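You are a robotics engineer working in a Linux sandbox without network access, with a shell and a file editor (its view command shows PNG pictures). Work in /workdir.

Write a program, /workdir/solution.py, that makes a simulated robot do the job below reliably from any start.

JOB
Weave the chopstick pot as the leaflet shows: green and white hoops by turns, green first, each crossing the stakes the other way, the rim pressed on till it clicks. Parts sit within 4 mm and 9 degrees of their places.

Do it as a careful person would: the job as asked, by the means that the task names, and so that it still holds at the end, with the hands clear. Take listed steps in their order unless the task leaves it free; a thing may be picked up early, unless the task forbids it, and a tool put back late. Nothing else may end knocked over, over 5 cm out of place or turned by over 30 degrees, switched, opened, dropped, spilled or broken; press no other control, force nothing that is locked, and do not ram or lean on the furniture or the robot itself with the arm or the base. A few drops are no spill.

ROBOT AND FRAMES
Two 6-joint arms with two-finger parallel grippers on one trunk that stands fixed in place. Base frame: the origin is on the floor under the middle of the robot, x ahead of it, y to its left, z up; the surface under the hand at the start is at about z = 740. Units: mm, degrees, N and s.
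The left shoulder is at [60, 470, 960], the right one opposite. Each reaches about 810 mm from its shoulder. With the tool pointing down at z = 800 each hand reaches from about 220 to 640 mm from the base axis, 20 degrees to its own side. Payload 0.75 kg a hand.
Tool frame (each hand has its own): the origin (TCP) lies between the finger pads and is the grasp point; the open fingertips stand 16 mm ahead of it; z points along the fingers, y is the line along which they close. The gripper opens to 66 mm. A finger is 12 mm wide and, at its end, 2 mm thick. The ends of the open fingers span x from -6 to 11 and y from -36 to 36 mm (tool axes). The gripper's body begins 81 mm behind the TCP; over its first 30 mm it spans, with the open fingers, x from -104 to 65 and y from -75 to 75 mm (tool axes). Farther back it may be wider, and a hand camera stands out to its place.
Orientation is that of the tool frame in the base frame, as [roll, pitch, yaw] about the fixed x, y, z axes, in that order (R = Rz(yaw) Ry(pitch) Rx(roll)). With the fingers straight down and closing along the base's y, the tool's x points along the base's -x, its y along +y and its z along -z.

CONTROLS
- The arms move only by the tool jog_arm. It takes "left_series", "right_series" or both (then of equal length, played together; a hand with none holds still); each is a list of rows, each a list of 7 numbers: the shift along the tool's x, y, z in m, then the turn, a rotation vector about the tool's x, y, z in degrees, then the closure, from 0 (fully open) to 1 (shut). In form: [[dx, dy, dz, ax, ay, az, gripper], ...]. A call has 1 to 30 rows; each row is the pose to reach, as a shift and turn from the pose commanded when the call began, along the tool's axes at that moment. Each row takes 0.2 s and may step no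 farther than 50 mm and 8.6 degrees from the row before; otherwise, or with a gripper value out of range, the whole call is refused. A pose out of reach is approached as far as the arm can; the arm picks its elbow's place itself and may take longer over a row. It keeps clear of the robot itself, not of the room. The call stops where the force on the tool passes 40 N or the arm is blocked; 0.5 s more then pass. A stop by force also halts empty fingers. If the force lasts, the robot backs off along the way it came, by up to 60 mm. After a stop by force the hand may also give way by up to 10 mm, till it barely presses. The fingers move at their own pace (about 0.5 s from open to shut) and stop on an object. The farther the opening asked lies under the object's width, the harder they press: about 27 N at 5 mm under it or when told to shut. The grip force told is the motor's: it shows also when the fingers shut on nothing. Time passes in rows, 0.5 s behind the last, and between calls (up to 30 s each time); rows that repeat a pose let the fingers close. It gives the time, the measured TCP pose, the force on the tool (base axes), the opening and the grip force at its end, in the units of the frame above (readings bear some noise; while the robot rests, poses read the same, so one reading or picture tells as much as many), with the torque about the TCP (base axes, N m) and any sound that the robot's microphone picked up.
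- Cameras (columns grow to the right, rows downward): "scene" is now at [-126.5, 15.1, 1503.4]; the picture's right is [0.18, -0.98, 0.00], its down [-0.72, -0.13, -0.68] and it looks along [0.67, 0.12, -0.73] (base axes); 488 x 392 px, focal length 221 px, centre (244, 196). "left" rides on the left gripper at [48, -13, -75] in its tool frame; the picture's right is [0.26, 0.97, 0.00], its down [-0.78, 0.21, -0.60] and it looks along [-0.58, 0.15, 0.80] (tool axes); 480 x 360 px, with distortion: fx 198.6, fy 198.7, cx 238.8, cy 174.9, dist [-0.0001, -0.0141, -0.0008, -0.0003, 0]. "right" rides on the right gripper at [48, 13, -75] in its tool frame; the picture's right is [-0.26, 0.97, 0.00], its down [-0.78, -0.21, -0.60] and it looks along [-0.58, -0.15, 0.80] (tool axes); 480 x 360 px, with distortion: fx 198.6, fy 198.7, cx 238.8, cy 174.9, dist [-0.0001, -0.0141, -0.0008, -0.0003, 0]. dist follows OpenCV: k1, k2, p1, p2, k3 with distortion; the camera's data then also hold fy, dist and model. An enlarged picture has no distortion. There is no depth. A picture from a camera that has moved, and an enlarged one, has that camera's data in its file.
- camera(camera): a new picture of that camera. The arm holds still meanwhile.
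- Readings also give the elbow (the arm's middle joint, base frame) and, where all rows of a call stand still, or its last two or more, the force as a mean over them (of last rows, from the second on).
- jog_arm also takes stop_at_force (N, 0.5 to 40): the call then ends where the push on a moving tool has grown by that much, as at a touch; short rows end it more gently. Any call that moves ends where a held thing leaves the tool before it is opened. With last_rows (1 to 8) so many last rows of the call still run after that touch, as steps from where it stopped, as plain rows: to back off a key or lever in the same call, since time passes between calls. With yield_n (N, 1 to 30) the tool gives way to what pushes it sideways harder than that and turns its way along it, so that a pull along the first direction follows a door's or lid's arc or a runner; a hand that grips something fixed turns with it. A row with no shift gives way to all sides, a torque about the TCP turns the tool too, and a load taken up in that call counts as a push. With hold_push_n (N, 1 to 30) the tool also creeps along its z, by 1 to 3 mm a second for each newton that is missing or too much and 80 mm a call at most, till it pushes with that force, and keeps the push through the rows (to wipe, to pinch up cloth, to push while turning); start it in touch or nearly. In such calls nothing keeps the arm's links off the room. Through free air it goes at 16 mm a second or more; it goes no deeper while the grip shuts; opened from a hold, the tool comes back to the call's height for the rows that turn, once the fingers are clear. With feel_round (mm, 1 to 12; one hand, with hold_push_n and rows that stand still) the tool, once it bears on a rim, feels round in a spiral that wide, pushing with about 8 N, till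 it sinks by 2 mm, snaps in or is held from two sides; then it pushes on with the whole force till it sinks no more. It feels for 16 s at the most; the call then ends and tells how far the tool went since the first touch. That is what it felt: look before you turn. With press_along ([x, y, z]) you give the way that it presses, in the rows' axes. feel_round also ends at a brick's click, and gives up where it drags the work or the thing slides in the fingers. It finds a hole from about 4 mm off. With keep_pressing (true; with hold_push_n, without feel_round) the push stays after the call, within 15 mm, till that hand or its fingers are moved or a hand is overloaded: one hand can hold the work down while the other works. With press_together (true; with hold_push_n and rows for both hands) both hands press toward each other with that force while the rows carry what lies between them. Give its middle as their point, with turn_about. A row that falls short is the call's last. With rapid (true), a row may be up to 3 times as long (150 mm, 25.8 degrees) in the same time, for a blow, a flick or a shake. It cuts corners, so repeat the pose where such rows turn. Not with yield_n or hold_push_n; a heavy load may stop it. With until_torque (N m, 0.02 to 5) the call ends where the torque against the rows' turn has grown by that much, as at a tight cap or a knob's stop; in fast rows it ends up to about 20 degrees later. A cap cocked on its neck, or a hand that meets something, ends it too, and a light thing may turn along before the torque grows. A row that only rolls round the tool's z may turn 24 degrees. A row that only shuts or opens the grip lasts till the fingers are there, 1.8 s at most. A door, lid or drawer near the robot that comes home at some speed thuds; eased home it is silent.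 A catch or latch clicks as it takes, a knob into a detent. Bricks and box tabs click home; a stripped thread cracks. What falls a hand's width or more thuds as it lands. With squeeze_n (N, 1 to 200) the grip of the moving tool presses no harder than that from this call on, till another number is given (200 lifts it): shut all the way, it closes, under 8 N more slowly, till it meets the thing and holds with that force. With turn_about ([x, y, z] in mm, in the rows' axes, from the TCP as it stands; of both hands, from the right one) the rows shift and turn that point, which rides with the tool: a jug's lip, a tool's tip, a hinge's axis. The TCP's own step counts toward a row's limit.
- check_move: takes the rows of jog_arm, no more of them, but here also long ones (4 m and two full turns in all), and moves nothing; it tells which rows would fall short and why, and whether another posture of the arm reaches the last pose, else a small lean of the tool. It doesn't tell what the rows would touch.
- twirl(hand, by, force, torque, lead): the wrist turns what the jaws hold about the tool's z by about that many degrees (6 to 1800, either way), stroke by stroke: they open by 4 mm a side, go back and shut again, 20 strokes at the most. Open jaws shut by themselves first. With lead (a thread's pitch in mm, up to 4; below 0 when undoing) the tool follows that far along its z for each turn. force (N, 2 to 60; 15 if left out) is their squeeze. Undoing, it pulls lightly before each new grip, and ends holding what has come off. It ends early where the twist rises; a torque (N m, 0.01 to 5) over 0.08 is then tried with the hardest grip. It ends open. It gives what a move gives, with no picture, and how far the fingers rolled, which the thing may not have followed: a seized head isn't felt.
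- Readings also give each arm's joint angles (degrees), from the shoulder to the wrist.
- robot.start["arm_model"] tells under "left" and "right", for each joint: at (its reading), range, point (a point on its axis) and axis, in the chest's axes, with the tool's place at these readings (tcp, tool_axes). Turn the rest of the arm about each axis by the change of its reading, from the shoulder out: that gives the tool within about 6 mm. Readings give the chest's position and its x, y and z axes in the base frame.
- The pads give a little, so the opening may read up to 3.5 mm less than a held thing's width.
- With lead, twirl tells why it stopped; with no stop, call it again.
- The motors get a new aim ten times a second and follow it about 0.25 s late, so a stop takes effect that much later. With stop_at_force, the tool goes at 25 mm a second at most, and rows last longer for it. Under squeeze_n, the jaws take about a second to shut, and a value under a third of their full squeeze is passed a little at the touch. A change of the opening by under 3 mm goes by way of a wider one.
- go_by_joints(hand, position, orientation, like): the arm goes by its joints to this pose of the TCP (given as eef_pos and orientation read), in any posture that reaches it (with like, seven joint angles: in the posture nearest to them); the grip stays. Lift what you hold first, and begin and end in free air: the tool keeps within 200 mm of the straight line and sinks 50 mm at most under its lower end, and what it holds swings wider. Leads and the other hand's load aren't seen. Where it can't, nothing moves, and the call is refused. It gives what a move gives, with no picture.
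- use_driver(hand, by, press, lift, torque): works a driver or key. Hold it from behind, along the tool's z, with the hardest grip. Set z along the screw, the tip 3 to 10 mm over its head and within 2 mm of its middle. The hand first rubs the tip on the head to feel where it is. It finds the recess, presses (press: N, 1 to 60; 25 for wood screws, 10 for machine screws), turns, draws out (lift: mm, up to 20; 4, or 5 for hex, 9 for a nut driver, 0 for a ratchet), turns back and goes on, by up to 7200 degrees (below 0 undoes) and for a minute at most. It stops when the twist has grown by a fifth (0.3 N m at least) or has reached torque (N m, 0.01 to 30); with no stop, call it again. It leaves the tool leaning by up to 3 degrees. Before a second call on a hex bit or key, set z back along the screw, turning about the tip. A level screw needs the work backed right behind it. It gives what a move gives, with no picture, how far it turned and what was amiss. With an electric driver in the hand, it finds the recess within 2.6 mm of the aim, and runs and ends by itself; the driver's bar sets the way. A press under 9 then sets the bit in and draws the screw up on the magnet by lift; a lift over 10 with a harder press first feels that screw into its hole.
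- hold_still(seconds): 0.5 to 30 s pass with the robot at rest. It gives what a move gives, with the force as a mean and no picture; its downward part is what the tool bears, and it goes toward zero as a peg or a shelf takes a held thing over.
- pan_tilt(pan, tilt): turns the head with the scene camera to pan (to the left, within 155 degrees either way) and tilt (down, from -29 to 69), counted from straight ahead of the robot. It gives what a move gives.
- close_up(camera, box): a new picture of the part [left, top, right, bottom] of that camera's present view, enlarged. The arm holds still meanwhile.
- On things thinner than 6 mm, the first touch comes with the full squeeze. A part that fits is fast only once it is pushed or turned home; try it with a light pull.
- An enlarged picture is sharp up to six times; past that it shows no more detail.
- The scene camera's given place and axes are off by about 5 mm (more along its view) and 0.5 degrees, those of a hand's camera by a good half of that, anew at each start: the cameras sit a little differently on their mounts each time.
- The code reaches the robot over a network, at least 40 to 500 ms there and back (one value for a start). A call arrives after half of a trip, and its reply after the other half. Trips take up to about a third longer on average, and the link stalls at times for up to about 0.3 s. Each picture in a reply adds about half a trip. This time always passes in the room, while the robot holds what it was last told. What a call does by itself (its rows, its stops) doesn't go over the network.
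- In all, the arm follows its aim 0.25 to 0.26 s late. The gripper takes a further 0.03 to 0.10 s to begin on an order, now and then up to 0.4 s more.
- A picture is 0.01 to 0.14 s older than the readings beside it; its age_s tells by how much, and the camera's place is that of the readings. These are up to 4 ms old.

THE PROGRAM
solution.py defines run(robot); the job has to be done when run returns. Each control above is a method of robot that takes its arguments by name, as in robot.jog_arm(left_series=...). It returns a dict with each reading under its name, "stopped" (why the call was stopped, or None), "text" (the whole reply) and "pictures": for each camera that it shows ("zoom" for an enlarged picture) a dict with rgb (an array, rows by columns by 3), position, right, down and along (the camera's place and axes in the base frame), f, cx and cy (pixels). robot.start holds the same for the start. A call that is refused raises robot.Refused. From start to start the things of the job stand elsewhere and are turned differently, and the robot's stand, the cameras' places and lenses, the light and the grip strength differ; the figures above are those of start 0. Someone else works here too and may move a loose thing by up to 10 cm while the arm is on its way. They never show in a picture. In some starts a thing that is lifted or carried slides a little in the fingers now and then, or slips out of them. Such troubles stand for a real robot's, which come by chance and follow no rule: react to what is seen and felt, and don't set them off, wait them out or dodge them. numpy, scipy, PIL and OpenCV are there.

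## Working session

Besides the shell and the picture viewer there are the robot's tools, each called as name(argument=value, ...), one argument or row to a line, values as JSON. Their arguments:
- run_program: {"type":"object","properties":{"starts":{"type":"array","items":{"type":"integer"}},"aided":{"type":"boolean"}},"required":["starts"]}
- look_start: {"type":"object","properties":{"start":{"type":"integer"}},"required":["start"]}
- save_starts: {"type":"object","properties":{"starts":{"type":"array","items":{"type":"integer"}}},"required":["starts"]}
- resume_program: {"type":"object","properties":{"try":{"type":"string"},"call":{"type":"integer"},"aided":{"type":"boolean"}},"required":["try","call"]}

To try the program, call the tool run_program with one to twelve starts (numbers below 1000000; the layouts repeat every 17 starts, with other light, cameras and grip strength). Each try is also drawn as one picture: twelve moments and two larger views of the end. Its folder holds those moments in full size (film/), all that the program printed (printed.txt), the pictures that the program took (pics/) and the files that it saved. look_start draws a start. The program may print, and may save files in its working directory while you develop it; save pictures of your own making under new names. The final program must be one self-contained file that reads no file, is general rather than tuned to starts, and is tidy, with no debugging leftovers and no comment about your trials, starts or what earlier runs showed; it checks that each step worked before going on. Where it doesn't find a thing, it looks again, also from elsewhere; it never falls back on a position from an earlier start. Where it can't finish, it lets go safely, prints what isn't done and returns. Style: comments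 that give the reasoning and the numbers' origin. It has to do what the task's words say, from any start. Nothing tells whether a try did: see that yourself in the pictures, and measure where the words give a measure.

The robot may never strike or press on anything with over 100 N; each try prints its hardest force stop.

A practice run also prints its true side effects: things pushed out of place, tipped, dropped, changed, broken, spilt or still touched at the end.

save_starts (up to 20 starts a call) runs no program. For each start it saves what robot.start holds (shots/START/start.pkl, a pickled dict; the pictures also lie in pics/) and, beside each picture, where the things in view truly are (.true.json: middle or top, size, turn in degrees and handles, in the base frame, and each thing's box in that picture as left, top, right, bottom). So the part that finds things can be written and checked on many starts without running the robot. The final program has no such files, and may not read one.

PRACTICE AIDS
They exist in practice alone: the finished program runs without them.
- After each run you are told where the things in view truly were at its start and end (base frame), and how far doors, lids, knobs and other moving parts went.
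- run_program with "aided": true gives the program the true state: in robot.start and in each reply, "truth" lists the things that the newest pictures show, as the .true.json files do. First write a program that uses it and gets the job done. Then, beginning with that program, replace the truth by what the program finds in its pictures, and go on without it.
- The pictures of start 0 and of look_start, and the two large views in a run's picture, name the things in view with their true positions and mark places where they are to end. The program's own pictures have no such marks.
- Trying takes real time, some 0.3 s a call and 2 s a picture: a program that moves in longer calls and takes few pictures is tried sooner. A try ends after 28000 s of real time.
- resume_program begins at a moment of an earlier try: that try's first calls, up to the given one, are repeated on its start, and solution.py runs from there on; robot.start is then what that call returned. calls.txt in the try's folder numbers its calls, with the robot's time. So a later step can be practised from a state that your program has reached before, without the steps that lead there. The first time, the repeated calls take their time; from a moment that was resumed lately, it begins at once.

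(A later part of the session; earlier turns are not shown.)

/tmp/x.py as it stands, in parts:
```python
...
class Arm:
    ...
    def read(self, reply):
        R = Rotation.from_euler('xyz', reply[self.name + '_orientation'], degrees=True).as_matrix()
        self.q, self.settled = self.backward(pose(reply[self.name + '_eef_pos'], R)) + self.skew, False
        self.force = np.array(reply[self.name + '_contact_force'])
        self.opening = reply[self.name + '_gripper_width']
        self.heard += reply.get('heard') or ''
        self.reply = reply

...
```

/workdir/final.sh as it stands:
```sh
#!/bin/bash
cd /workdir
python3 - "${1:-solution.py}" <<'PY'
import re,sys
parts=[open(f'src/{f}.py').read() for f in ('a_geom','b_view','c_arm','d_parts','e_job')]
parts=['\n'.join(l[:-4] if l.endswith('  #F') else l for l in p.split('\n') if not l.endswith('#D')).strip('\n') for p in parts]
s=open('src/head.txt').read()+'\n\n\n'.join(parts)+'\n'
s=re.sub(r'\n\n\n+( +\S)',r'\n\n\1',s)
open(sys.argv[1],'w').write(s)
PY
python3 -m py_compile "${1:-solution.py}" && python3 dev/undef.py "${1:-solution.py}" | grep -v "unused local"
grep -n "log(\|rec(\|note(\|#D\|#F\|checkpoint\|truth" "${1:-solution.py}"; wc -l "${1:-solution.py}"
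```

```bash
cd /workdir && sed -n 1520,1863p /tmp/x.py
```

```text
    def poise(self, goal, point, near, height, see_pot):
        """Hovers so that a point of the held thing will land within near of where goal() has it.

        The gears have play that the readings don't show, so only a picture after the last move counts.
        Returns where it will land.
        """
        arm = self.left
        for count in range(8):
            arm.trim(goal(), point, near, height)
            see_pot()
            aside, above = arm.miss(goal(), point)
            if norm(aside) < (1.2 + .1 * count) * near and abs(above - height) < 3:
                return aside
        raise Trouble(f'the {arm.held.name} cannot be brought over its place')

    def plant(self):
        """Sets the held stake into a slot, which takes it from 1.1 mm off at most.

        The stake bends rather than slides, so after a miss it is lifted and aimed anew.
        """
        arm, pot = self.left, self.pot
        cost, k, turn = self.best_slot(arm.hold, arm.release)
        cheapest([(cost,)], 'reach a slot')
        if self.drift is None:
            # The arm gives outward as it sinks.
            self.drift = -.8 * way(arm.bearing(pot.pose))[:2]

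        def goal(height, aside=(0, 0)):
            """The tool's pose with the stake's end that high over the slot's mouth."""
            return pose([*aside, 0]) @ pot.pose @ pot.slots[k] @ level((0, 0), Stake.length + height, turn) @ inv(arm.hold)

        def end():
            return app(arm.tool @ arm.hold, Stake.end) - (pot.pose @ pot.slots[k])[:3, 3]

        self.attempt = goal(-pot.depth)
        self.use(arm, pot)
        arm.travel(arm.within(raised(goal(0), arm.cruise - goal(0)[2, 3])))
        self.check_grip(arm)
        self.see(arm, pot)
        arm.travel(goal(14))
        self.see_held(arm)
        self.see(arm, pot)
        for _ in range(8):
            point = app(arm.hold, Stake.end)
            aimed = self.poise(lambda: goal(0, -self.drift), point, .7, 7, lambda: self.see(arm, pot)) - self.drift
            # The foot's top stops it at 0; the bevel of the mouth holds it at -2, till it is pushed harder.
            for depth in (8, 12):
                arm.sink(point, end()[2] + depth)
                self.see(arm, pot)
                if not -3.5 < end()[2] < -1.3:
                    break
            if end()[2] < -3:
                arm.move(goal(2 - pot.depth), step=5, free=False)
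                if end()[2] < -10:
                    break
            if self.see_held(arm):
                # The end lies where the camera's ray through it meets the top of the foot.
                ray = app(arm.tool @ arm.hold, Stake.end) - (arm.tool @ arm.mount)[:3, 3]
                landed = (end() - ray * end()[2] / ray[2])[:2]
                self.drift += .5 * np.clip(landed - aimed - self.drift, -3, 3)
            arm.move(goal(12), step=8, free=False)
            self.check_grip(arm)
            self.see_held(arm)
        else:
            raise Trouble('the stake does not find its slot')
        for force in (10, 18):
            arm.press(force)
        if end()[2] > -15:
            raise Trouble('the stake does not go home')
        self.let_go(arm)
        pot.filled.add(k)
        if not self.confirm(lambda view: self.see_top(arm, pot.pose @ pot.seat(k)), .5):
            pot.filled.remove(k)
            raise Trouble('the stake does not stand in its slot')

    def check_grip(self, arm):
        if arm.opening < arm.held.least_opening:
            raise Slip(f'the {arm.held.name} is not in the fingers')

    def let_go(self, arm):
        arm.held = None
        arm.grip(arm.release)
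        arm.move(arm.within(raised(arm.tool, 40)), step=12, free=False)

    # ---- the rings

    def take_next_ring(self):
        """Takes the handiest one; if even that is awkward (a cost over 50), it may first be brought nearer."""
        rings = [ring for ring in self.rings if type(ring) is WEAVE[len(self.pot.rings)]]
        options = []
        for ring in rings:
            cost, G, hold = self.weaving_grip(ring, ring.pose)
            options.append((cost, self.take_ring, ring, self.left, G, hold, False))
        if min(option[0] for option in options) > 50:
            ring = min(rings, key=lambda ring: self.left.distance(ring.pose))
            options += self.ferries(ring)
            # The rim's wall is wide enough to press on; dragging it counts as much as a plain ferry.
            for arm in self.arms if isinstance(ring, Rim) else ():
                cost, goal, T, opening, _ = self.plan_drag(ring, arm)
                options.append((cost + 60, self.drag, ring, arm, goal, T, opening))
        act, *details = cheapest(options, f'take a {rings[0].name}')
        act(*details)

    def take_ring(self, ring, arm, G, hold, ferrying):
        if not self.approach(arm, ring, G, ring.opening, 70):
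            return
        arm.move(raised(ring.pose @ G, ring.bite + 11), step=20)
        self.see(arm, ring)
        T = ring.pose @ G
        arm.trim(raised(T, ring.bite + 8))
        # Stretched out, the arm may stop 3 mm short; by the second time it has learnt that.
        for _ in range(3):
            arm.move(T, step=8)
            if arm.miss(T, TIP)[1] < 1.5:
                break
            arm.move(raised(T, 10), step=8)
        # The pads centre it along their closing axis.
        arm.hold, arm.release = pose((inv(arm.tool) @ T)[:3, 3] * [1, 0, 1]) @ hold, ring.wall + 8
        arm.grip(0)
        arm.held, self.ferrying = ring, ferrying
        self.rings.remove(ring)
        arm.move(arm.within(raised(T, 45)), step=15, free=False)
        self.check_grip(arm)
        if not self.see_held(arm):
            if ring.find(arm.look(ring.around(45)), ring.pose, 30):
                raise Slip(f'the fingers missed the {ring.name}')
            self.check_ring(arm)

    def check_ring(self, arm):
        """A ring that isn't seen may yet hang askew in the fingers, so they open only at the table."""
        self.check_grip(arm)
        if not self.see_held(arm):
            raise Trouble(f'the {arm.held.name} is not seen in the fingers')

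    def lay_down(self, arm):
        ring = arm.held
        place, = cheapest([self.best_place(arm, ring, arm.hold)], f'lay the {ring.name} down')
        T = place @ inv(arm.hold)
        self.use(arm)
        arm.travel(arm.within(raised(T, 80)))
        arm.move(raised(T, 10), step=20)
        arm.move(T, step=5, free=False)
        ring.pose, ring.errors = level((arm.tool @ arm.hold)[:2, 3], ring.top, heading(place[:3, 0])), {}
        self.rings.append(ring)
        self.let_go(arm)
        self.see(arm, ring)

    def weave(self):
        """Threads the held ring over the tips of the stakes, which take it from 2.4 mm off at most."""
        arm, pot, ring = self.left, self.pot, self.left.held
        n, solids = len(pot.rings), self.solids(but=pot)

        def goal(gap, turn):
            return pot.pose @ level((0, 0), pot.tips + ring.height + gap, turn) @ inv(arm.hold)

        def gaps():
            """Heights over the tips all round the ring's lower edge."""
            return app(inv(pot.pose) @ arm.tool @ arm.hold, circle(38, -ring.height, 8))[:, 2] - pot.tips

        def see_pot():
            if isinstance(ring, Hoop):
                self.see(arm, pot)
            else:
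                pot.pose = pot.measure_past_rim(self.look(arm, pot.around(10)), in_full).pose

        arm.heard = ''
        turn, = cheapest([(self.strain(arm, goal(0, turn), arm.release, solids, lift=25), turn)
                          for turn in range(45 * n, 45 * n + 360, max(ring.period, 30))], 'reach the pot')
        self.attempt = goal(0, turn)
        self.use(arm, pot)
        for _ in range(4):
            # To see the pot in full, the rim is held 85 mm to its side.
            aside = pose([0, 85 * np.sign(arm.hold[1, 3]) * isinstance(ring, Rim), 0])
            arm.travel(arm.within(goal(ring.hover + 21, turn) @ aside))
            self.see(arm, pot)
            in_full = pot.pose
            arm.move(goal(ring.hover + 7, turn), step=8 if isinstance(ring, Hoop) else 15, free=False)
            self.check_ring(arm)
            see_pot()
            point = app(arm.hold, [0, 0, -ring.height])
            self.poise(lambda: goal(0, turn), point, .8, ring.hover, see_pot)
            for depth in (5, 8):
                arm.sink(point, gaps().mean() + depth)
                if isinstance(ring, Hoop):
                    see_pot()
                seen = self.see_held(arm)
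                # A tip in the way stops the hand, or tilts the ring in the fingers.
                if not seen or gaps().max() < -2.5 or np.ptp(gaps()) > 3.5:
                    break
            if seen and gaps().max() < -2.5 and np.ptp(gaps()) < 4.5:
                break
            arm.move(goal(ring.hover + 7, turn), step=8, free=False)
        else:
            raise Trouble(f'the {ring.name} does not go over the stakes')
        if isinstance(ring, Hoop):
            arm.sink(point, max(3, gaps().mean() + 12))
        self.count_on(ring)
        self.let_go(arm)

    def count_on(self, ring):
        self.pot.rings.append(ring)
        if isinstance(ring, Hoop):
            self.loose = heading(app(inv(self.pot.pose) @ self.left.tool, TIP))

    def settle(self):
        """A hoop slides down to its place by itself. If it has jammed askew, it is tamped, first where it was held."""
        pot, gap = self.pot, 22.5 + self.loose - self.loose % 45
        self.use(self.left, pot)
        for turn in (None, 0, 90, -90, 180):
            if turn is not None:
                self.tamp(gap + turn)
            # In its place two thirds of its outline are found, or more; askew, a half at most.
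            if self.confirm(pot.measure_hoop, .6):
                self.loose = None
                return
        ring, self.loose = pot.rings[-1], None
        ring.pose = pot.pose
        try:
            self.seek(ring)
            self.rings.append(pot.rings.pop())
        except Lost:
            # It hasn't fallen off, so the next ring may yet bring it down.
            self.unseen.append(len(pot.rings))

    def tamp(self, gap):
        """Lowers the shut fingertips between two stakes. They fit in there by 15 mm, and stop short of a hoop in its place."""
        arm, pot = self.left, self.pot
        hold = spin(gap) @ pose([38, 0, max(pot.tips - 15, pot.last_place[2, 3] + 2)])
        G = min((grip_at(hold, 0, turn, 0) for turn in (0, 180)), key=lambda G: abs(arm.joints(pot.pose @ G)[5]))
        if arm.reaches(raised(pot.pose @ G, 45)):
            arm.set_jaws(0)
            arm.travel(raised(pot.pose @ G, 45))
            self.see(arm, pot)
            arm.move(raised(pot.pose @ G, 28), step=12)
            arm.trim(raised(pot.pose @ G, 28))
            arm.move(pot.pose @ G, step=5, free=False)
            arm.move(raised(pot.pose @ G, 45), step=12, free=False)

    def press_rim(self):
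        """Presses across the rim with the open fingertips, in the middle and to either side, harder by steps, till it clicks."""
        arm, pot = self.left, self.pot
        self.use(arm, pot)
        # Till it clicks it sits 3 mm above its place.
        top = upright(raised(pot.pose @ pot.last_place, 3))

        def hand(ahead):
            touch = level(top[:2, 3], top[2, 3], arm.bearing(top)) @ pose([ahead, 0, 0])
            poses = [grip_at(touch, 0, 0, lean) for lean in range(0, -31, -5)]
            return next((T for T in poses if arm.reaches(raised(T, 25))), poses[-1])

        arm.set_jaws(66)
        arm.travel(raised(hand(0), 25))
        top = self.see_rim(top)
        for force, ahead in itertools.product((10, 16, 22), (0, 12, -12)):
            if self.clicked:
                break
            arm.touch(hand(ahead), force)
            arm.move(raised(hand(ahead), 25), step=8, free=False)
            top = self.see_rim(top)
        if not self.clicked:
            self.lift_rim(top)
            raise Trouble('the rim has not clicked')
        self.done = True

    def see_rim(self, top):
        view = self.left.look(app(top, circle(55, 0)))
        seen = self.pot.rings[-1].measure(view, upright(top))
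        if seen.share < .5 or tilt(seen.pose) > 12:
            raise Lost('the rim is not where it was', self.pot)
        return seen.pose @ spin(heading((inv(seen.pose) @ top)[:3, 0]))

    def lift_rim(self, top):
        """A rim that won't click has a tip beside its groove, and has to be set on anew.

        The fingers take it midway between two stakes, so that they can't catch that tip.
        """
        arm, rim, solids = self.left, self.pot.rings[-1], self.solids(but=self.pot)
        G, = cheapest([(self.strain(arm, top @ G, rim.opening, solids) + risk, G)
                       for lean in (0, -8) for risk, G, _ in rim.grips(rim.holds[1::2], lean)], 'grip the rim')
        arm.set_jaws(rim.opening)
        arm.travel(raised(top @ G, 35))
        T = self.see_rim(top) @ G
        arm.trim(raised(T, rim.bite + 8))
        arm.move(T, step=5, free=False)
        arm.grip(0)
        arm.held, arm.hold, arm.release, self.ferrying = self.pot.rings.pop(), inv(G), rim.wall + 8, False
        arm.move(raised(T, 35), step=8, free=False)
        self.check_ring(arm)

    @property
    def clicked(self):
        return any(sound in self.left.heard for sound in ('click', 'snap'))

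    # ---- the end

    def put_down(self, arm):
        """Frees the hand at the table, on the place with the most room that the arm reaches."""
        room = np.min([thing.room(self.places) for thing in self.things], 0)
        height = Stake.length if isinstance(arm.held, Stake) else arm.held.height
        for xy in self.places[np.argsort(-room)]:
            T = level(xy, TABLE + height)
            T = T @ spin(arm.bearing(T) - heading(arm.hold[0, :2])) @ inv(arm.hold)
            if arm.reaches(T):
                arm.travel(raised(T, 15))
                arm.move(T, step=5, free=False)
                return self.let_go(arm)

    def finish(self):
        self.busy.recover()
        for arm in self.arms:
            if arm.held:
                self.use(arm)
                self.put_down(arm)
        self.busy.park()

    def report(self):
        doubts = ''.join(f' Hoop {n} was not seen in its place.' for n in self.unseen)
        if self.done:
            return 'The pot is woven, and its rim has clicked.' + doubts
        stakes, hoops = 8 - len(self.pot.filled), max(0, 8 - len(self.pot.rings))
        return f'Not done: {stakes} stakes and {hoops} hoops are missing, and the rim is not pressed on.' + doubts


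def run(robot):
    job = Job(robot)
    # The most parts that have been on the pot; the steps taken since then, and those that failed.
    most = steps = troubles = 0
    while not job.done and steps < 60 and troubles < 8:
        try:
            job.step()
        except (Trouble, robot.Refused) as trouble:
            print(f'Trying again: {trouble}.')
            job.heed(trouble)
            troubles += 1
        steps += 1
        if job.progress > most:
            most, job.failed = job.progress, []
            steps = troubles = 0
    try:
        job.finish()
    except (Trouble, robot.Refused) as trouble:
        print(f'The hands are not clear: {trouble}.')
    print(job.report())
```

```bash
cd /workdir && grep -n -B3 -A3 "return seen$" src/*.py; grep -n "has a tip beside" src/*.py
```

```text
src/d_parts.py-332-        rough = scan(model, [T], nudges((1.5, .75), (1.5, .75)), .7)
src/d_parts.py-333-        seen = fit(model, rough, (3, 3, .05, .02, .02, .03), (5, 4, 3, 2))
src/d_parts.py-334-        rec('see', view, T=seen.pose, T0=T, thing=copy.deepcopy(self), share=seen.share); log('    past', six(inv(T) @ seen.pose), round(seen.share, 2))  #D
src/d_parts.py:335:        return seen
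src/d_parts.py-336-
src/d_parts.py-337-    def measure_hoop(self, view):
src/d_parts.py-338-        """Sighting of the last hoop, sought only within the play that it has in its place."""
--
src/d_parts.py-340-        starts = [self.pose @ self.last_place @ spin(turn) for turn in (0, -2, 2)]
src/d_parts.py-341-        seen = fit(model, scan(model, starts, nudges((2.4, .6), (2.4, .6), (2, 1)), .7), (1, 1, 1, 1, 1, 2), (6, 4, 3, 2, 2))
src/d_parts.py-342-        rec('hoop', model[0][0], T=seen.pose, kind=type(self.rings[-1]).__name__, share=seen.share); log('    hoop', len(self.rings), six(inv(starts[0]) @ seen.pose), round(seen.share, 2))  #D
src/d_parts.py:343:        return seen
src/d_parts.py-344-
src/d_parts.py-345-    def around(self, margin):
src/d_parts.py-346-        heights = (0, self.tips) if len(self.filled) == 8 else (0,)
--
src/e_job.py-442-        view = arm.look(app(T, np.vstack([box(14, 14, 5), box(14, 14, -35)])))
src/e_job.py-443-        seen = Stake.measure_top(view, T)
src/e_job.py-444-        rec('top', view, T=seen.pose, kind='Stake', share=seen.share); log('    top', six(inv(T) @ seen.pose), round(seen.share, 2))  #D
src/e_job.py:445:        return seen
src/e_job.py-446-
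src/e_job.py-447-    def best_stake(self):
src/e_job.py-448-        """(slot in the rack, grip, opening). The nearest comes first, so no stake stands in the way out."""
src/e_job.py:787:        """A rim that won't click has a tip beside its groove, and has to be set on anew.
```

```bash
cd /workdir && python3 - <<'PY'
import re
def edit(f, a, b):
    s=open(f).read(); assert s.count(a)==1,(f,a,s.count(a)); open(f,'w').write(s.replace(a,b))
D='src/d_parts.py'; E='src/e_job.py'
s=open(D).read()
s=re.sub(r"        seen = (fit\(model, rough, \(3, 3, \.05.*\))\n.*#D\n        return seen\n", r"        return \1\n", s)
s=re.sub(r"        seen = (fit\(model, scan\(model, starts, nudges\(\(2\.4.*\))\n.*#D\n        return seen\n", r"        return \1\n", s)
open(D,'w').write(s)
s=open(E).read()
s=re.sub(r"        seen = (Stake\.measure_top\(view, T\))\n.*#D\n        return seen\n", r"        return \1\n", s)
open(E,'w').write(s)
edit(E,"A rim that won't click has a tip beside its groove, and has to be set on anew.","A rim that won't click may have a tip beside its groove, so it is set on anew.")
edit(E,"so that they can't catch that tip.","so that they can't catch such a tip.")
PY
./final.sh && diff /tmp/x.py solution.py; grep -n "open(\|import \|print(" solution.py
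```

```text
unused def run
212:        log = np.log(cv2.GaussianBlur(self.rgb.astype(np.float32), (0, 0), .8) + 12)
1860 solution.py
1035,1036c1035
<         seen = fit(model, rough, (3, 3, .05, .02, .02, .03), (5, 4, 3, 2))
<         return seen
---
>         return fit(model, rough, (3, 3, .05, .02, .02, .03), (5, 4, 3, 2))
1042,1043c1041
<         seen = fit(model, scan(model, starts, nudges((2.4, .6), (2.4, .6), (2, 1)), .7), (1, 1, 1, 1, 1, 2), (6, 4, 3, 2, 2))
<         return seen
---
>         return fit(model, scan(model, starts, nudges((2.4, .6), (2.4, .6), (2, 1)), .7), (1, 1, 1, 1, 1, 2), (6, 4, 3, 2, 2))
1479,1480c1477
<         seen = Stake.measure_top(view, T)
<         return seen
---
>         return Stake.measure_top(view, T)
1793c1790
<         """A rim that won't click has a tip beside its groove, and has to be set on anew.
---
>         """A rim that won't click may have a tip beside its groove, so it is set on anew.
1795c1792
<         The fingers take it midway between two stakes, so that they can't catch that tip.
---
>         The fingers take it midway between two stakes, so that they can't catch such a tip.
8:import copy
9:import itertools
10:from collections import namedtuple
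12:import cv2
13:import numpy as np
14:from scipy.spatial.transform import Rotation
1849:            print(f'Trying again: {trouble}.')
1859:        print(f'The hands are not clear: {trouble}.')
1860:    print(job.report())
```

run_program(
  starts=[43,44,45,46,47,48,49,50,51,52,53,54],
)

```text
start 43: the program ran to its end; ended at 1301 s after 680 calls; force stops 0; side effects: none; picture: runs/028_start43/film.png
truly, at the start (base frame, mm): wooden pot foot middle [559.0, 46.0, 753.0], turned -73.0 degrees; bamboo stake middle [331.0, 108.0, 821.0], turned -84.0 degrees; bamboo stake middle [334.0, 83.0, 821.0], turned -84.0 degrees; bamboo stake middle [337.0, 52.0, 821.0], turned -84.0 degrees; bamboo stake middle [339.0, 27.0, 821.0], turned -84.0 degrees; bamboo stake middle [342.0, -4.0, 821.0], turned -84.0 degrees; bamboo stake middle [344.0, -28.0, 821.0], turned -84.0 degrees; bamboo stake middle [347.0, -56.0, 821.0], turned -84.0 degrees; bamboo stake middle [350.0, -87.0, 821.0], turned -84.0 degrees; strap hoop middle [332.0, 271.0, 747.0], turned -102.0 degrees; strap hoop middle [366.0, -203.0, 747.0], turned -86.0 degrees; strap hoop middle [405.0, 454.0, 747.0], turned 79.0 degrees; strap hoop middle [357.0, -324.0, 747.0], turned 125.0 degrees; strap hoop middle [500.0, 207.0, 747.0], turned -67.0 degrees; strap hoop middle [487.0, -95.0, 747.0], turned -106.0 degrees; strap hoop middle [605.0, 354.0, 747.0], turned 148.0 degrees
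truly, at the end (base frame, mm): wooden pot foot middle [461.0, 155.0, 753.0], turned -71.0 degrees; bamboo stake middle [495.0, 138.0, 819.0], turned 154.0 degrees; bamboo stake middle [473.0, 119.0, 819.0], turned -71.0 degrees; bamboo stake middle [497.0, 167.0, 819.0], turned -161.0 degrees; bamboo stake middle [445.0, 121.0, 819.0], turned -116.0 degrees; bamboo stake middle [478.0, 189.0, 819.0], turned -116.0 degrees; bamboo stake middle [425.0, 143.0, 819.0], turned -161.0 degrees; bamboo stake middle [659.0, 22.0, 741.0], turned 123.0 degrees; bamboo stake middle [354.0, -94.0, 821.0], turned -84.0 degrees; strap hoop middle [332.0, 271.0, 747.0], turned -102.0 degrees; strap hoop middle [366.0, -203.0, 747.0], turned -86.0 degrees; strap hoop middle [405.0, 454.0, 747.0], turned 79.0 degrees; strap hoop middle [357.0, -324.0, 747.0], turned 125.0 degrees; strap hoop middle [436.0, 343.0, 747.0], turned -82.0 degrees; strap hoop middle [487.0, -95.0, 747.0], turned -106.0 degrees; strap hoop middle [605.0, 354.0, 747.0], turned 148.0 degrees
Trying again: the stake does not find its slot.
Trying again: the foot is not where it was.
Trying again: the foot is not where it was.
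Trying again: the foot is not where it was.
Trying again: the foot is not where it was.
Trying again: the foot is not where it was.
Trying again: the foot is not where it was.
Trying again: the foot is not where it was.
Not done: 2 stakes and 8 hoops are missing, and the rim is not pressed on.

start 44: the program ran to its end; ended at 1484 s after 741 calls; force stops 0; side effects: none; picture: runs/028_start44/film.png
truly, at the start (base frame, mm): wooden pot foot middle [509.0, 175.0, 753.0], turned 104.0 degrees; bamboo stake middle [364.0, 235.0, 821.0], turned -108.0 degrees; bamboo stake middle [357.0, 212.0, 821.0], turned -108.0 degrees; bamboo stake middle [347.0, 182.0, 821.0], turned -108.0 degrees; bamboo stake middle [339.0, 158.0, 821.0], turned -108.0 degrees; bamboo stake middle [329.0, 129.0, 821.0], turned -108.0 degrees; bamboo stake middle [322.0, 105.0, 821.0], turned -108.0 degrees; bamboo stake middle [313.0, 79.0, 821.0], turned -108.0 degrees; bamboo stake middle [303.0, 49.0, 821.0], turned -108.0 degrees; strap hoop middle [274.0, 349.0, 747.0], turned -52.0 degrees; strap hoop middle [308.0, -131.0, 747.0], turned -96.0 degrees; strap hoop middle [311.0, 475.0, 747.0], turned 88.0 degrees; strap hoop middle [305.0, -277.0, 747.0], turned 119.0 degrees; strap hoop middle [460.0, 355.0, 747.0], turned -120.0 degrees; strap hoop middle [439.0, -70.0, 747.0], turned 0.0 degrees; strap hoop middle [498.0, 488.0, 747.0], turned -144.0 degrees
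truly, at the end (base frame, mm): wooden pot foot middle [472.0, 193.0, 753.0], turned 107.0 degrees; bamboo stake middle [505.0, 175.0, 819.0], turned 152.0 degrees; bamboo stake middle [483.0, 157.0, 819.0], turned -73.0 degrees; bamboo stake middle [508.0, 204.0, 819.0], turned -163.0 degrees; bamboo stake middle [454.0, 159.0, 819.0], turned -118.0 degrees; bamboo stake middle [490.0, 227.0, 819.0], turned -118.0 degrees; bamboo stake middle [436.0, 182.0, 819.0], turned -163.0 degrees; bamboo stake middle [461.0, 229.0, 819.0], turned -73.0 degrees; bamboo stake middle [438.0, 211.0, 819.0], turned 152.0 degrees; strap hoop middle [472.0, 192.0, 803.0], turned -73.0 degrees; strap hoop middle [473.0, 192.0, 788.0], turned -118.0 degrees; strap hoop middle [474.0, 193.0, 863.0], turned 109.0 degrees; strap hoop middle [473.0, 192.0, 848.0], turned 61.0 degrees; strap hoop middle [473.0, 193.0, 833.0], turned -163.0 degrees; strap hoop middle [472.0, 193.0, 818.0], turned -28.0 degrees; strap hoop middle [471.0, 193.0, 773.0], turned -163.0 degrees
The pot is woven, and its rim has clicked.

start 45: the program ran to its end; ended at 732 s after 372 calls; force stops 0; side effects: none; picture: runs/028_start45/film.png
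truly, at the start (base frame, mm): wooden pot foot middle [655.0, 114.0, 753.0], turned -122.0 degrees; bamboo stake middle [346.0, 112.0, 821.0], turned -78.0 degrees; bamboo stake middle [351.0, 88.0, 821.0], turned -78.0 degrees; bamboo stake middle [358.0, 57.0, 821.0], turned -78.0 degrees; bamboo stake middle [364.0, 33.0, 821.0], turned -78.0 degrees; bamboo stake middle [370.0, 2.0, 821.0], turned -78.0 degrees; bamboo stake middle [376.0, -22.0, 821.0], turned -78.0 degrees; bamboo stake middle [382.0, -49.0, 821.0], turned -78.0 degrees; bamboo stake middle [388.0, -80.0, 821.0], turned -78.0 degrees; strap hoop middle [385.0, 220.0, 747.0], turned -82.0 degrees; strap hoop middle [506.0, -66.0, 747.0], turned -88.0 degrees; strap hoop middle [387.0, 368.0, 747.0], turned -73.0 degrees; strap hoop middle [398.0, -299.0, 747.0], turned -38.0 degrees; strap hoop middle [506.0, 199.0, 747.0], turned -90.0 degrees; strap hoop middle [484.0, -177.0, 747.0], turned 7.0 degrees; strap hoop middle [576.0, 336.0, 747.0], turned 69.0 degrees
truly, at the end (base frame, mm): wooden pot foot middle [485.0, 224.0, 753.0], turned -119.0 degrees; bamboo stake middle [518.0, 205.0, 819.0], turned -29.0 degrees; bamboo stake middle [495.0, 187.0, 819.0], turned -74.0 degrees; bamboo stake middle [521.0, 234.0, 819.0], turned -164.0 degrees; bamboo stake middle [466.0, 191.0, 819.0], turned -119.0 degrees; bamboo stake middle [503.0, 257.0, 819.0], turned -120.0 degrees; bamboo stake middle [448.0, 214.0, 819.0], turned -164.0 degrees; bamboo stake middle [382.0, -49.0, 821.0], turned -77.0 degrees; bamboo stake middle [387.0, -74.0, 821.0], turned -77.0 degrees; strap hoop middle [548.0, 36.0, 747.0], turned -113.0 degrees; strap hoop middle [506.0, -66.0, 747.0], turned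 -88.0 degrees; strap hoop middle [387.0, 368.0, 747.0], turned -73.0 degrees; strap hoop middle [398.0, -299.0, 747.0], turned -38.0 degrees; strap hoop middle [459.0, 80.0, 747.0], turned -31.0 degrees; strap hoop middle [484.0, -177.0, 747.0], turned 7.0 degrees; strap hoop middle [576.0, 336.0, 747.0], turned 69.0 degrees
Trying again: the fingers missed the stake.
Trying again: the fingers missed the stake.
Trying again: the fingers missed the stake.
Trying again: the fingers missed the stake.
Trying again: the fingers missed the stake.
Trying again: the fingers missed the stake.
Trying again: the fingers missed the stake.
Trying again: the fingers missed the stake.
Not done: 2 stakes and 8 hoops are missing, and the rim is not pressed on.

start 46: the program ran to its end; ended at 1628 s after 807 calls; force stops 0; side effects: none; picture: runs/028_start46/film.png
truly, at the start (base frame, mm): wooden pot foot middle [547.0, 52.0, 753.0], turned 10.0 degrees; bamboo stake middle [299.0, 158.0, 821.0], turned -63.0 degrees; bamboo stake middle [310.0, 136.0, 821.0], turned -63.0 degrees; bamboo stake middle [325.0, 108.0, 821.0], turned -63.0 degrees; bamboo stake middle [336.0, 86.0, 821.0], turned -63.0 degrees; bamboo stake middle [351.0, 58.0, 821.0], turned -63.0 degrees; bamboo stake middle [362.0, 37.0, 821.0], turned -63.0 degrees; bamboo stake middle [375.0, 12.0, 821.0], turned -63.0 degrees; bamboo stake middle [389.0, -16.0, 821.0], turned -63.0 degrees; strap hoop middle [355.0, 327.0, 747.0], turned -116.0 degrees; strap hoop middle [329.0, -119.0, 747.0], turned -53.0 degrees; strap hoop middle [341.0, 476.0, 747.0], turned -171.0 degrees; strap hoop middle [351.0, -283.0, 747.0], turned -115.0 degrees; strap hoop middle [563.0, 213.0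, 747.0], turned 78.0 degrees; strap hoop middle [485.0, -81.0, 747.0], turned -4.0 degrees; strap hoop middle [509.0, 460.0, 747.0], turned -48.0 degrees
truly, at the end (base frame, mm): wooden pot foot middle [434.0, 134.0, 753.0], turned 5.0 degrees; bamboo stake middle [463.0, 110.0, 819.0], turned -40.0 degrees; bamboo stake middle [437.0, 96.0, 819.0], turned -85.0 degrees; bamboo stake middle [471.0, 137.0, 819.0], turned -175.0 degrees; bamboo stake middle [458.0, 163.0, 819.0], turned -130.0 degrees; bamboo stake middle [409.0, 105.0, 819.0], turned -130.0 degrees; bamboo stake middle [430.0, 172.0, 819.0], turned -85.0 degrees; bamboo stake middle [396.0, 131.0, 819.0], turned -175.0 degrees; bamboo stake middle [405.0, 158.0, 819.0], turned -40.0 degrees; strap hoop middle [432.0, 133.0, 803.0], turned -175.0 degrees; strap hoop middle [432.0, 134.0, 788.0], turned -39.0 degrees; strap hoop middle [433.0, 134.0, 833.0], turned -175.0 degrees; strap hoop middle [432.0, 136.0, 878.0], turned -40.0 degrees; strap hoop middle [433.0, 134.0, 863.0], turned 6.0 degrees; strap hoop middle [434.0, 132.0, 818.0], turned 51.0 degrees; strap hoop middle [433.0, 134.0, 773.0], turned -85.0 degrees
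Trying again: the white hoop is not seen in the fingers.
Trying again: the white hoop is not where it was.
Trying again: the white hoop is nowhere near its old place.
Trying again: the rim is not in the fingers.
The pot is woven, and its rim has clicked.

start 47: the program ran to its end; ended at 1596 s after 717 calls; force stops 0; side effects: none; picture: runs/028_start47/film.png
truly, at the start (base frame, mm): wooden pot foot middle [475.0, 9.0, 753.0], turned -152.0 degrees; bamboo stake middle [263.0, 142.0, 821.0], turned -90.0 degrees; bamboo stake middle [263.0, 117.0, 821.0], turned -90.0 degrees; bamboo stake middle [263.0, 86.0, 821.0], turned -90.0 degrees; bamboo stake middle [263.0, 61.0, 821.0], turned -90.0 degrees; bamboo stake middle [263.0, 30.0, 821.0], turned -90.0 degrees; bamboo stake middle [263.0, 5.0, 821.0], turned -90.0 degrees; bamboo stake middle [263.0, -23.0, 821.0], turned -90.0 degrees; bamboo stake middle [263.0, -54.0, 821.0], turned -90.0 degrees; strap hoop middle [279.0, 241.0, 747.0], turned -89.0 degrees; strap hoop middle [302.0, -148.0, 747.0], turned 87.0 degrees; strap hoop middle [304.0, 412.0, 747.0], turned -76.0 degrees; strap hoop middle [303.0, -321.0, 747.0], turned 11.0 degrees; strap hoop middle [481.0, 242.0, 747.0], turned 2.0 degrees; strap hoop middle [439.0, -153.0, 747.0], turned 95.0 degrees; strap hoop middle [446.0, 425.0, 747.0], turned -167.0 degrees
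truly, at the end (base frame, mm): wooden pot foot middle [399.0, 90.0, 753.0], turned -140.0 degrees; bamboo stake middle [424.0, 61.0, 819.0], turned -50.0 degrees; bamboo stake middle [437.0, 88.0, 819.0], turned 175.0 degrees; bamboo stake middle [396.0, 53.0, 819.0], turned -95.0 degrees; bamboo stake middle [428.0, 115.0, 819.0], turned -140.0 degrees; bamboo stake middle [370.0, 66.0, 819.0], turned -139.0 degrees; bamboo stake middle [402.0, 129.0, 819.0], turned -95.0 degrees; bamboo stake middle [361.0, 93.0, 819.0], turned 175.0 degrees; bamboo stake middle [374.0, 120.0, 819.0], turned 130.0 degrees; strap hoop middle [399.0, 89.0, 773.0], turned -50.0 degrees; strap hoop middle [399.0, 90.0, 788.0], turned 86.0 degrees; strap hoop middle [399.0, 92.0, 833.0], turned -50.0 degrees; strap hoop middle [399.0, 93.0, 848.0], turned 85.0 degrees; strap hoop middle [399.0, 92.0, 803.0], turned 41.0 degrees; strap hoop middle [399.0, 92.0, 818.0], turned 85.0 degrees; strap hoop middle [399.0, 92.0, 863.0], turned -140.0 degrees
Trying again: the fingers missed the white hoop.
Trying again: the white hoop is not where it was.
The pot is woven, and its rim has clicked.

start 48: the program ran to its end; ended at 1909 s after 791 calls; force stops 0; side effects: none; picture: runs/028_start48/film.png
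truly, at the start (base frame, mm): wooden pot foot middle [454.0, 93.0, 753.0], turned 69.0 degrees; bamboo stake middle [275.0, 176.0, 821.0], turned -90.0 degrees; bamboo stake middle [275.0, 152.0, 821.0], turned -90.0 degrees; bamboo stake middle [275.0, 120.0, 821.0], turned -90.0 degrees; bamboo stake middle [275.0, 96.0, 821.0], turned -90.0 degrees; bamboo stake middle [275.0, 64.0, 821.0], turned -90.0 degrees; bamboo stake middle [275.0, 40.0, 821.0], turned -90.0 degrees; bamboo stake middle [275.0, 12.0, 821.0], turned -90.0 degrees; bamboo stake middle [275.0, -20.0, 821.0], turned -90.0 degrees; strap hoop middle [296.0, 299.0, 747.0], turned -151.0 degrees; strap hoop middle [269.0, -121.0, 747.0], turned 82.0 degrees; strap hoop middle [361.0, 463.0, 747.0], turned -20.0 degrees; strap hoop middle [335.0, -252.0, 747.0], turned -20.0 degrees; strap hoop middle [454.0, 247.0, 747.0], turned -171.0 degrees; strap hoop middle [423.0, -129.0, 747.0], turned 16.0 degrees; strap hoop middle [482.0, 373.0, 747.0], turned 11.0 degrees
truly, at the end (base frame, mm): wooden pot foot middle [390.0, 122.0, 753.0], turned 72.0 degrees; bamboo stake middle [407.0, 89.0, 819.0], turned -63.0 degrees; bamboo stake middle [426.0, 111.0, 819.0], turned 162.0 degrees; bamboo stake middle [379.0, 87.0, 819.0], turned -108.0 degrees; bamboo stake middle [424.0, 140.0, 819.0], turned -154.0 degrees; bamboo stake middle [356.0, 105.0, 819.0], turned -153.0 degrees; bamboo stake middle [402.0, 159.0, 819.0], turned -108.0 degrees; bamboo stake middle [354.0, 134.0, 819.0], turned 162.0 degrees; bamboo stake middle [373.0, 156.0, 819.0], turned 117.0 degrees; strap hoop middle [390.0, 123.0, 803.0], turned -154.0 degrees; strap hoop middle [389.0, 122.0, 788.0], turned 71.0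 degrees; strap hoop middle [388.0, 124.0, 863.0], turned 27.0 degrees; strap hoop middle [390.0, 122.0, 848.0], turned -19.0 degrees; strap hoop middle [390.0, 121.0, 773.0], turned -155.0 degrees; strap hoop middle [390.0, 124.0, 818.0], turned 71.0 degrees; strap hoop middle [390.0, 123.0, 833.0], turned 27.0 degrees
The pot is woven, and its rim has clicked.

start 49: the program ran to its end; ended at 1265 s after 612 calls; force stops 0; side effects: none; picture: runs/028_start49/film.png
truly, at the start (base frame, mm): wooden pot foot middle [409.0, 137.0, 753.0], turned 170.0 degrees; bamboo stake middle [221.0, 259.0, 821.0], turned -90.0 degrees; bamboo stake middle [222.0, 235.0, 821.0], turned -90.0 degrees; bamboo stake middle [222.0, 203.0, 821.0], turned -90.0 degrees; bamboo stake middle [222.0, 179.0, 821.0], turned -90.0 degrees; bamboo stake middle [222.0, 147.0, 821.0], turned -90.0 degrees; bamboo stake middle [222.0, 123.0, 821.0], turned -90.0 degrees; bamboo stake middle [222.0, 95.0, 821.0], turned -90.0 degrees; bamboo stake middle [222.0, 63.0, 821.0], turned -90.0 degrees; strap hoop middle [221.0, 336.0, 747.0], turned -89.0 degrees; strap hoop middle [235.0, -32.0, 747.0], turned 42.0 degrees; strap hoop middle [231.0, 455.0, 747.0], turned 47.0 degrees; strap hoop middle [295.0, -306.0, 747.0], turned -21.0 degrees; strap hoop middle [362.0, 338.0, 747.0], turned 66.0 degrees; strap hoop middle [368.0, -85.0, 747.0], turned -17.0 degrees; strap hoop middle [364.0, 508.0, 747.0], turned 14.0 degrees
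truly, at the end (base frame, mm): wooden pot foot middle [403.0, 144.0, 753.0], turned 173.0 degrees; bamboo stake middle [426.0, 115.0, 819.0], turned -52.0 degrees; bamboo stake middle [440.0, 139.0, 819.0], turned 173.0 degrees; bamboo stake middle [398.0, 106.0, 819.0], turned -97.0 degrees; bamboo stake middle [433.0, 167.0, 819.0], turned -142.0 degrees; bamboo stake middle [372.0, 121.0, 819.0], turned -142.0 degrees; bamboo stake middle [408.0, 182.0, 819.0], turned -97.0 degrees; bamboo stake middle [365.0, 149.0, 819.0], turned 173.0 degrees; bamboo stake middle [379.0, 175.0, 819.0], turned 128.0 degrees; strap hoop middle [401.0, 146.0, 863.0], turned -54.0 degrees; strap hoop middle [402.0, 145.0, 788.0], turned 83.0 degrees; strap hoop middle [401.0, 146.0, 833.0], turned 127.0 degrees; strap hoop middle [400.0, 144.0, 848.0], turned -7.0 degrees; strap hoop middle [402.0, 145.0, 803.0], turned 37.0 degrees; strap hoop middle [402.0, 146.0, 818.0], turned -97.0 degrees; strap hoop middle [402.0, 144.0, 773.0], turned 41.0 degrees
Trying again: the white hoop is not where it was.
The pot is woven, and its rim has clicked.

start 50: the program ran to its end; ended at 1444 s after 706 calls; force stops 0; side effects: none; picture: runs/028_start50/film.png
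truly, at the start (base frame, mm): wooden pot foot middle [489.0, 231.0, 753.0], turned -8.0 degrees; bamboo stake middle [295.0, 353.0, 821.0], turned -104.0 degrees; bamboo stake middle [290.0, 330.0, 821.0], turned -104.0 degrees; bamboo stake middle [282.0, 299.0, 821.0], turned -104.0 degrees; bamboo stake middle [276.0, 275.0, 821.0], turned -104.0 degrees; bamboo stake middle [269.0, 245.0, 821.0], turned -104.0 degrees; bamboo stake middle [263.0, 221.0, 821.0], turned -104.0 degrees; bamboo stake middle [256.0, 194.0, 821.0], turned -104.0 degrees; bamboo stake middle [249.0, 163.0, 821.0], turned -104.0 degrees; strap hoop middle [401.0, 348.0, 747.0], turned -179.0 degrees; strap hoop middle [290.0, 11.0, 747.0], turned -96.0 degrees; strap hoop middle [301.0, 482.0, 747.0], turned -39.0 degrees; strap hoop middle [345.0, -153.0, 747.0], turned -27.0 degrees; strap hoop middle [554.0, 391.0, 747.0], turned 177.0 degrees; strap hoop middle [462.0, 86.0, 747.0], turned -9.0 degrees; strap hoop middle [428.0, 546.0, 747.0], turned 175.0 degrees
truly, at the end (base frame, mm): wooden pot foot middle [482.0, 235.0, 753.0], turned -6.0 degrees; bamboo stake middle [519.0, 232.0, 819.0], turned 174.0 degrees; bamboo stake middle [506.0, 206.0, 819.0], turned -51.0 degrees; bamboo stake middle [510.0, 259.0, 819.0], turned -141.0 degrees; bamboo stake middle [478.0, 197.0, 819.0], turned -96.0 degrees; bamboo stake middle [486.0, 273.0, 819.0], turned -96.0 degrees; strap hoop middle [480.0, 234.0, 863.0], turned 130.0 degrees; strap hoop middle [481.0, 235.0, 788.0], turned -96.0 degrees; strap hoop middle [482.0, 235.0, 773.0], turned -51.0 degrees; strap hoop middle [480.0, 234.0, 848.0], turned -5.0 degrees; strap hoop middle [483.0, 235.0, 803.0], turned -141.0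 degrees; strap hoop middle [481.0, 236.0, 818.0], turned -6.0 degrees; strap hoop middle [480.0, 234.0, 833.0], turned -140.0 degrees; strap hoop middle [480.0, 236.0, 878.0], turned 85.0 degrees; pot rim middle [482.0, 235.0, 894.0], turned -86.0 degrees; steel bar middle [275.0, -440.0, 746.0], turned -93.0 degrees
The pot is woven, and its rim has clicked.

start 51: the program ran to its end; ended at 1509 s after 669 calls; force stops 0; side effects: none; picture: runs/028_start51/film.png
truly, at the start (base frame, mm): wooden pot foot middle [526.0, 181.0, 753.0], turned 86.0 degrees; bamboo stake middle [310.0, 258.0, 821.0], turned -68.0 degrees; bamboo stake middle [319.0, 235.0, 821.0], turned -68.0 degrees; bamboo stake middle [331.0, 206.0, 821.0], turned -68.0 degrees; bamboo stake middle [340.0, 183.0, 821.0], turned -68.0 degrees; bamboo stake middle [351.0, 154.0, 821.0], turned -68.0 degrees; bamboo stake middle [360.0, 131.0, 821.0], turned -68.0 degrees; bamboo stake middle [371.0, 105.0, 821.0], turned -68.0 degrees; bamboo stake middle [382.0, 76.0, 821.0], turned -68.0 degrees; strap hoop middle [316.0, 427.0, 747.0], turned 166.0 degrees; strap hoop middle [322.0, -92.0, 747.0], turned 7.0 degrees; strap hoop middle [352.0, 580.0, 747.0], turned -101.0 degrees; strap hoop middle [358.0, -214.0, 747.0], turned 179.0 degrees; strap hoop middle [576.0, 378.0, 747.0], turned -9.0 degrees; strap hoop middle [449.0, -60.0, 747.0], turned -26.0 degrees; strap hoop middle [583.0, 504.0, 747.0], turned -68.0 degrees
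truly, at the end (base frame, mm): wooden pot foot middle [482.0, 194.0, 753.0], turned 91.0 degrees; bamboo stake middle [509.0, 167.0, 819.0], turned -44.0 degrees; bamboo stake middle [519.0, 194.0, 819.0], turned -179.0 degrees; bamboo stake middle [482.0, 156.0, 819.0], turned -89.0 degrees; bamboo stake middle [508.0, 221.0, 819.0], turned -134.0 degrees; bamboo stake middle [455.0, 166.0, 819.0], turned -134.0 degrees; bamboo stake middle [481.0, 232.0, 819.0], turned -89.0 degrees; bamboo stake middle [443.0, 193.0, 819.0], turned -179.0 degrees; bamboo stake middle [455.0, 220.0, 819.0], turned 136.0 degrees; strap hoop middle [482.0, 194.0, 773.0], turned 135.0 degrees; strap hoop middle [481.0, 193.0, 788.0], turned 1.0 degrees; strap hoop middle [480.0, 192.0, 833.0], turned -134.0 degrees; strap hoop middle [479.0, 193.0, 848.0], turned -179.0 degrees; strap hoop middle [480.0, 193.0, 863.0], turned -44.0 degrees; strap hoop middle [482.0, 192.0, 818.0], turned -89.0 degrees; strap hoop middle [480.0, 193.0, 803.0], turned -46.0 degrees
Trying again: the green hoop is not where it was.
The pot is woven, and its rim has clicked.

start 52: the program ran to its end; ended at 823 s after 369 calls; force stops 0; side effects: none; picture: runs/028_start52/film.png
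truly, at the start (base frame, mm): wooden pot foot middle [438.0, 22.0, 753.0], turned 45.0 degrees; bamboo stake middle [294.0, 195.0, 821.0], turned -89.0 degrees; bamboo stake middle [294.0, 171.0, 821.0], turned -89.0 degrees; bamboo stake middle [295.0, 139.0, 821.0], turned -89.0 degrees; bamboo stake middle [295.0, 115.0, 821.0], turned -89.0 degrees; bamboo stake middle [296.0, 83.0, 821.0], turned -89.0 degrees; bamboo stake middle [296.0, 59.0, 821.0], turned -89.0 degrees; bamboo stake middle [296.0, 31.0, 821.0], turned -89.0 degrees; bamboo stake middle [297.0, -1.0, 821.0], turned -89.0 degrees; strap hoop middle [338.0, 317.0, 747.0], turned -114.0 degrees; strap hoop middle [331.0, -155.0, 747.0], turned 81.0 degrees; strap hoop middle [368.0, 491.0, 747.0], turned -136.0 degrees; strap hoop middle [424.0, -289.0, 747.0], turned -63.0 degrees; strap hoop middle [615.0, 86.0, 747.0], turned 129.0 degrees; strap hoop middle [458.0, -152.0, 747.0], turned -7.0 degrees; strap hoop middle [495.0, 397.0, 747.0], turned 2.0 degrees
truly, at the end (base frame, mm): wooden pot foot middle [438.0, 22.0, 753.0], turned 45.0 degrees; bamboo stake middle [294.0, 195.0, 821.0], turned -89.0 degrees; bamboo stake middle [294.0, 171.0, 821.0], turned -89.0 degrees; bamboo stake middle [295.0, 139.0, 821.0], turned -89.0 degrees; bamboo stake middle [295.0, 115.0, 821.0], turned -89.0 degrees; bamboo stake middle [296.0, 83.0, 821.0], turned -89.0 degrees; bamboo stake middle [296.0, 59.0, 821.0], turned -89.0 degrees; bamboo stake middle [296.0, 31.0, 821.0], turned -89.0 degrees; bamboo stake middle [297.0, -1.0, 821.0], turned -89.0 degrees; strap hoop middle [338.0, 317.0, 747.0], turned -114.0 degrees; strap hoop middle [331.0, -155.0, 747.0], turned 81.0 degrees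; strap hoop middle [368.0, 491.0, 747.0], turned -136.0 degrees; strap hoop middle [424.0, -289.0, 747.0], turned -63.0 degrees; strap hoop middle [615.0, 86.0, 747.0], turned 129.0 degrees; strap hoop middle [458.0, -152.0, 747.0], turned -7.0 degrees; strap hoop middle [495.0, 397.0, 747.0], turned 2.0 degrees
Trying again: found no rim.
Trying again: found no rim.
Trying again: found no rim.
Trying again: found no rim.
Trying again: found no rim.
Trying again: found no rim.
Trying again: found no rim.
Trying again: found no rim.
Not done: 8 stakes and 8 hoops are missing, and the rim is not pressed on.

start 53: the program ran to its end; ended at 1391 s after 672 calls; force stops 0; side effects: none; picture: runs/028_start53/film.png
truly, at the start (base frame, mm): wooden pot foot middle [452.0, 67.0, 753.0], turned -174.0 degrees; bamboo stake middle [277.0, 233.0, 821.0], turned -96.0 degrees; bamboo stake middle [274.0, 208.0, 821.0], turned -96.0 degrees; bamboo stake middle [271.0, 177.0, 821.0], turned -96.0 degrees; bamboo stake middle [268.0, 153.0, 821.0], turned -96.0 degrees; bamboo stake middle [265.0, 121.0, 821.0], turned -96.0 degrees; bamboo stake middle [262.0, 97.0, 821.0], turned -96.0 degrees; bamboo stake middle [259.0, 69.0, 821.0], turned -96.0 degrees; bamboo stake middle [256.0, 38.0, 821.0], turned -96.0 degrees; strap hoop middle [411.0, 208.0, 747.0], turned 19.0 degrees; strap hoop middle [301.0, -96.0, 747.0], turned -88.0 degrees; strap hoop middle [332.0, 422.0, 747.0], turned -93.0 degrees; strap hoop middle [292.0, -298.0, 747.0], turned -54.0 degrees; strap hoop middle [573.0, 310.0, 747.0], turned -60.0 degrees; strap hoop middle [446.0, -160.0, 747.0], turned 5.0 degrees; strap hoop middle [439.0, 424.0, 747.0], turned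 -93.0 degrees
truly, at the end (base frame, mm): wooden pot foot middle [361.0, 76.0, 753.0], turned -172.0 degrees; bamboo stake middle [392.0, 53.0, 819.0], turned 143.0 degrees; bamboo stake middle [367.0, 38.0, 819.0], turned -81.0 degrees; bamboo stake middle [399.0, 81.0, 819.0], turned -172.0 degrees; bamboo stake middle [339.0, 45.0, 819.0], turned -127.0 degrees; bamboo stake middle [384.0, 106.0, 819.0], turned -126.0 degrees; bamboo stake middle [324.0, 70.0, 819.0], turned -172.0 degrees; bamboo stake middle [356.0, 113.0, 819.0], turned -82.0 degrees; bamboo stake middle [331.0, 98.0, 819.0], turned 143.0 degrees; strap hoop middle [362.0, 75.0, 773.0], turned 6.0 degrees; strap hoop middle [362.0, 74.0, 788.0], turned 144.0 degrees; strap hoop middle [363.0, 74.0, 863.0], turned -82.0 degrees; strap hoop middle [361.0, 74.0, 848.0], turned -124.0 degrees; strap hoop middle [361.0, 76.0, 803.0], turned -82.0 degrees; strap hoop middle [360.0, 75.0, 818.0], turned -36.0 degrees; strap hoop middle [361.0, 76.0, 833.0], turned -81.0 degrees
The pot is woven, and its rim has clicked.

start 54: the program ran to its end; ended at 1751 s after 731 calls; force stops 0; side effects: none; picture: runs/028_start54/film.png
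truly, at the start (base frame, mm): wooden pot foot middle [465.0, 210.0, 753.0], turned 4.0 degrees; bamboo stake middle [331.0, 222.0, 821.0], turned -115.0 degrees; bamboo stake middle [321.0, 200.0, 821.0], turned -115.0 degrees; bamboo stake middle [308.0, 172.0, 821.0], turned -115.0 degrees; bamboo stake middle [297.0, 149.0, 821.0], turned -115.0 degrees; bamboo stake middle [284.0, 121.0, 821.0], turned -115.0 degrees; bamboo stake middle [273.0, 99.0, 821.0], turned -115.0 degrees; bamboo stake middle [262.0, 73.0, 821.0], turned -115.0 degrees; bamboo stake middle [248.0, 45.0, 821.0], turned -115.0 degrees; strap hoop middle [261.0, 345.0, 747.0], turned -77.0 degrees; strap hoop middle [293.0, -44.0, 747.0], turned -84.0 degrees; strap hoop middle [310.0, 471.0, 747.0], turned 74.0 degrees; strap hoop middle [274.0, -171.0, 747.0], turned -36.0 degrees; strap hoop middle [450.0, 366.0, 747.0], turned 12.0 degrees; strap hoop middle [412.0, -49.0, 747.0], turned 170.0 degrees; strap hoop middle [575.0, 571.0, 747.0], turned -77.0 degrees
truly, at the end (base frame, mm): wooden pot foot middle [461.0, 213.0, 753.0], turned 8.0 degrees; bamboo stake middle [491.0, 190.0, 819.0], turned -37.0 degrees; bamboo stake middle [499.0, 218.0, 819.0], turned -172.0 degrees; bamboo stake middle [466.0, 176.0, 819.0], turned -82.0 degrees; bamboo stake middle [484.0, 243.0, 819.0], turned -127.0 degrees; bamboo stake middle [437.0, 183.0, 819.0], turned -127.0 degrees; bamboo stake middle [456.0, 251.0, 819.0], turned -81.0 degrees; bamboo stake middle [423.0, 208.0, 819.0], turned -172.0 degrees; strap hoop middle [461.0, 213.0, 773.0], turned -82.0 degrees; strap hoop middle [460.0, 214.0, 788.0], turned -42.0 degrees; strap hoop middle [460.0, 215.0, 833.0], turned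 7.0 degrees; strap hoop middle [459.0, 214.0, 848.0], turned -131.0 degrees; strap hoop middle [460.0, 212.0, 803.0], turned 9.0 degrees; strap hoop middle [459.0, 213.0, 818.0], turned -126.0 degrees; strap hoop middle [460.0, 213.0, 863.0], turned -83.0 degrees; strap hoop middle [461.0, 213.0, 878.0], turned -37.0 degrees
Trying again: the fingers missed the white hoop.
The pot is woven, and its rim has clicked.
```

```bash
cd /workdir; for s in 43 45 52; do ls runs/028_start$s | head; ls runs/028_start$s/pics | wc -l; done; ls runs/028_start52/pics | head -20; head -30 runs/028_start52/calls.txt | cut -c1-200
```

```text
calls.txt
film
film.png
pics
printed.txt
solution.py
472
calls.txt
film
film.png
pics
printed.txt
solution.py
252
calls.txt
film
film.png
pics
printed.txt
solution.py
338
000_left.json
000_left.png
000_right.json
000_right.png
000_scene.json
000_scene.png
006_zoom.json
006_zoom.png
007_zoom.json
007_zoom.png
010_zoom.json
010_zoom.png
013_zoom.json
013_zoom.png
017_zoom.json
017_zoom.png
020_zoom.json
020_zoom.png
023_zoom.json
023_zoom.png
1 0.9 s go_by_joints
2 2.0 s go_by_joints
3 7.2 s jog_arm
4 9.9 s jog_arm
5 10.2 s close_up
6 10.5 s close_up
7 19.2 s jog_arm
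8 19.4 s close_up
9 24.3 s jog_arm
10 24.6 s close_up
11 32.0 s jog_arm
12 33.3 s jog_arm
13 33.5 s close_up
14 38.4 s jog_arm
15 38.6 s close_up
16 44.2 s jog_arm
17 44.4 s close_up
18 52.3 s jog_arm
19 57.3 s jog_arm
20 57.5 s close_up
21 57.9 s close_up
22 63.2 s jog_arm
23 63.4 s close_up
24 68.6 s jog_arm
25 68.8 s close_up
26 76.7 s jog_arm
27 77.8 s jog_arm
28 78.0 s close_up
29 83.4 s jog_arm
30 83.7 s close_up
```

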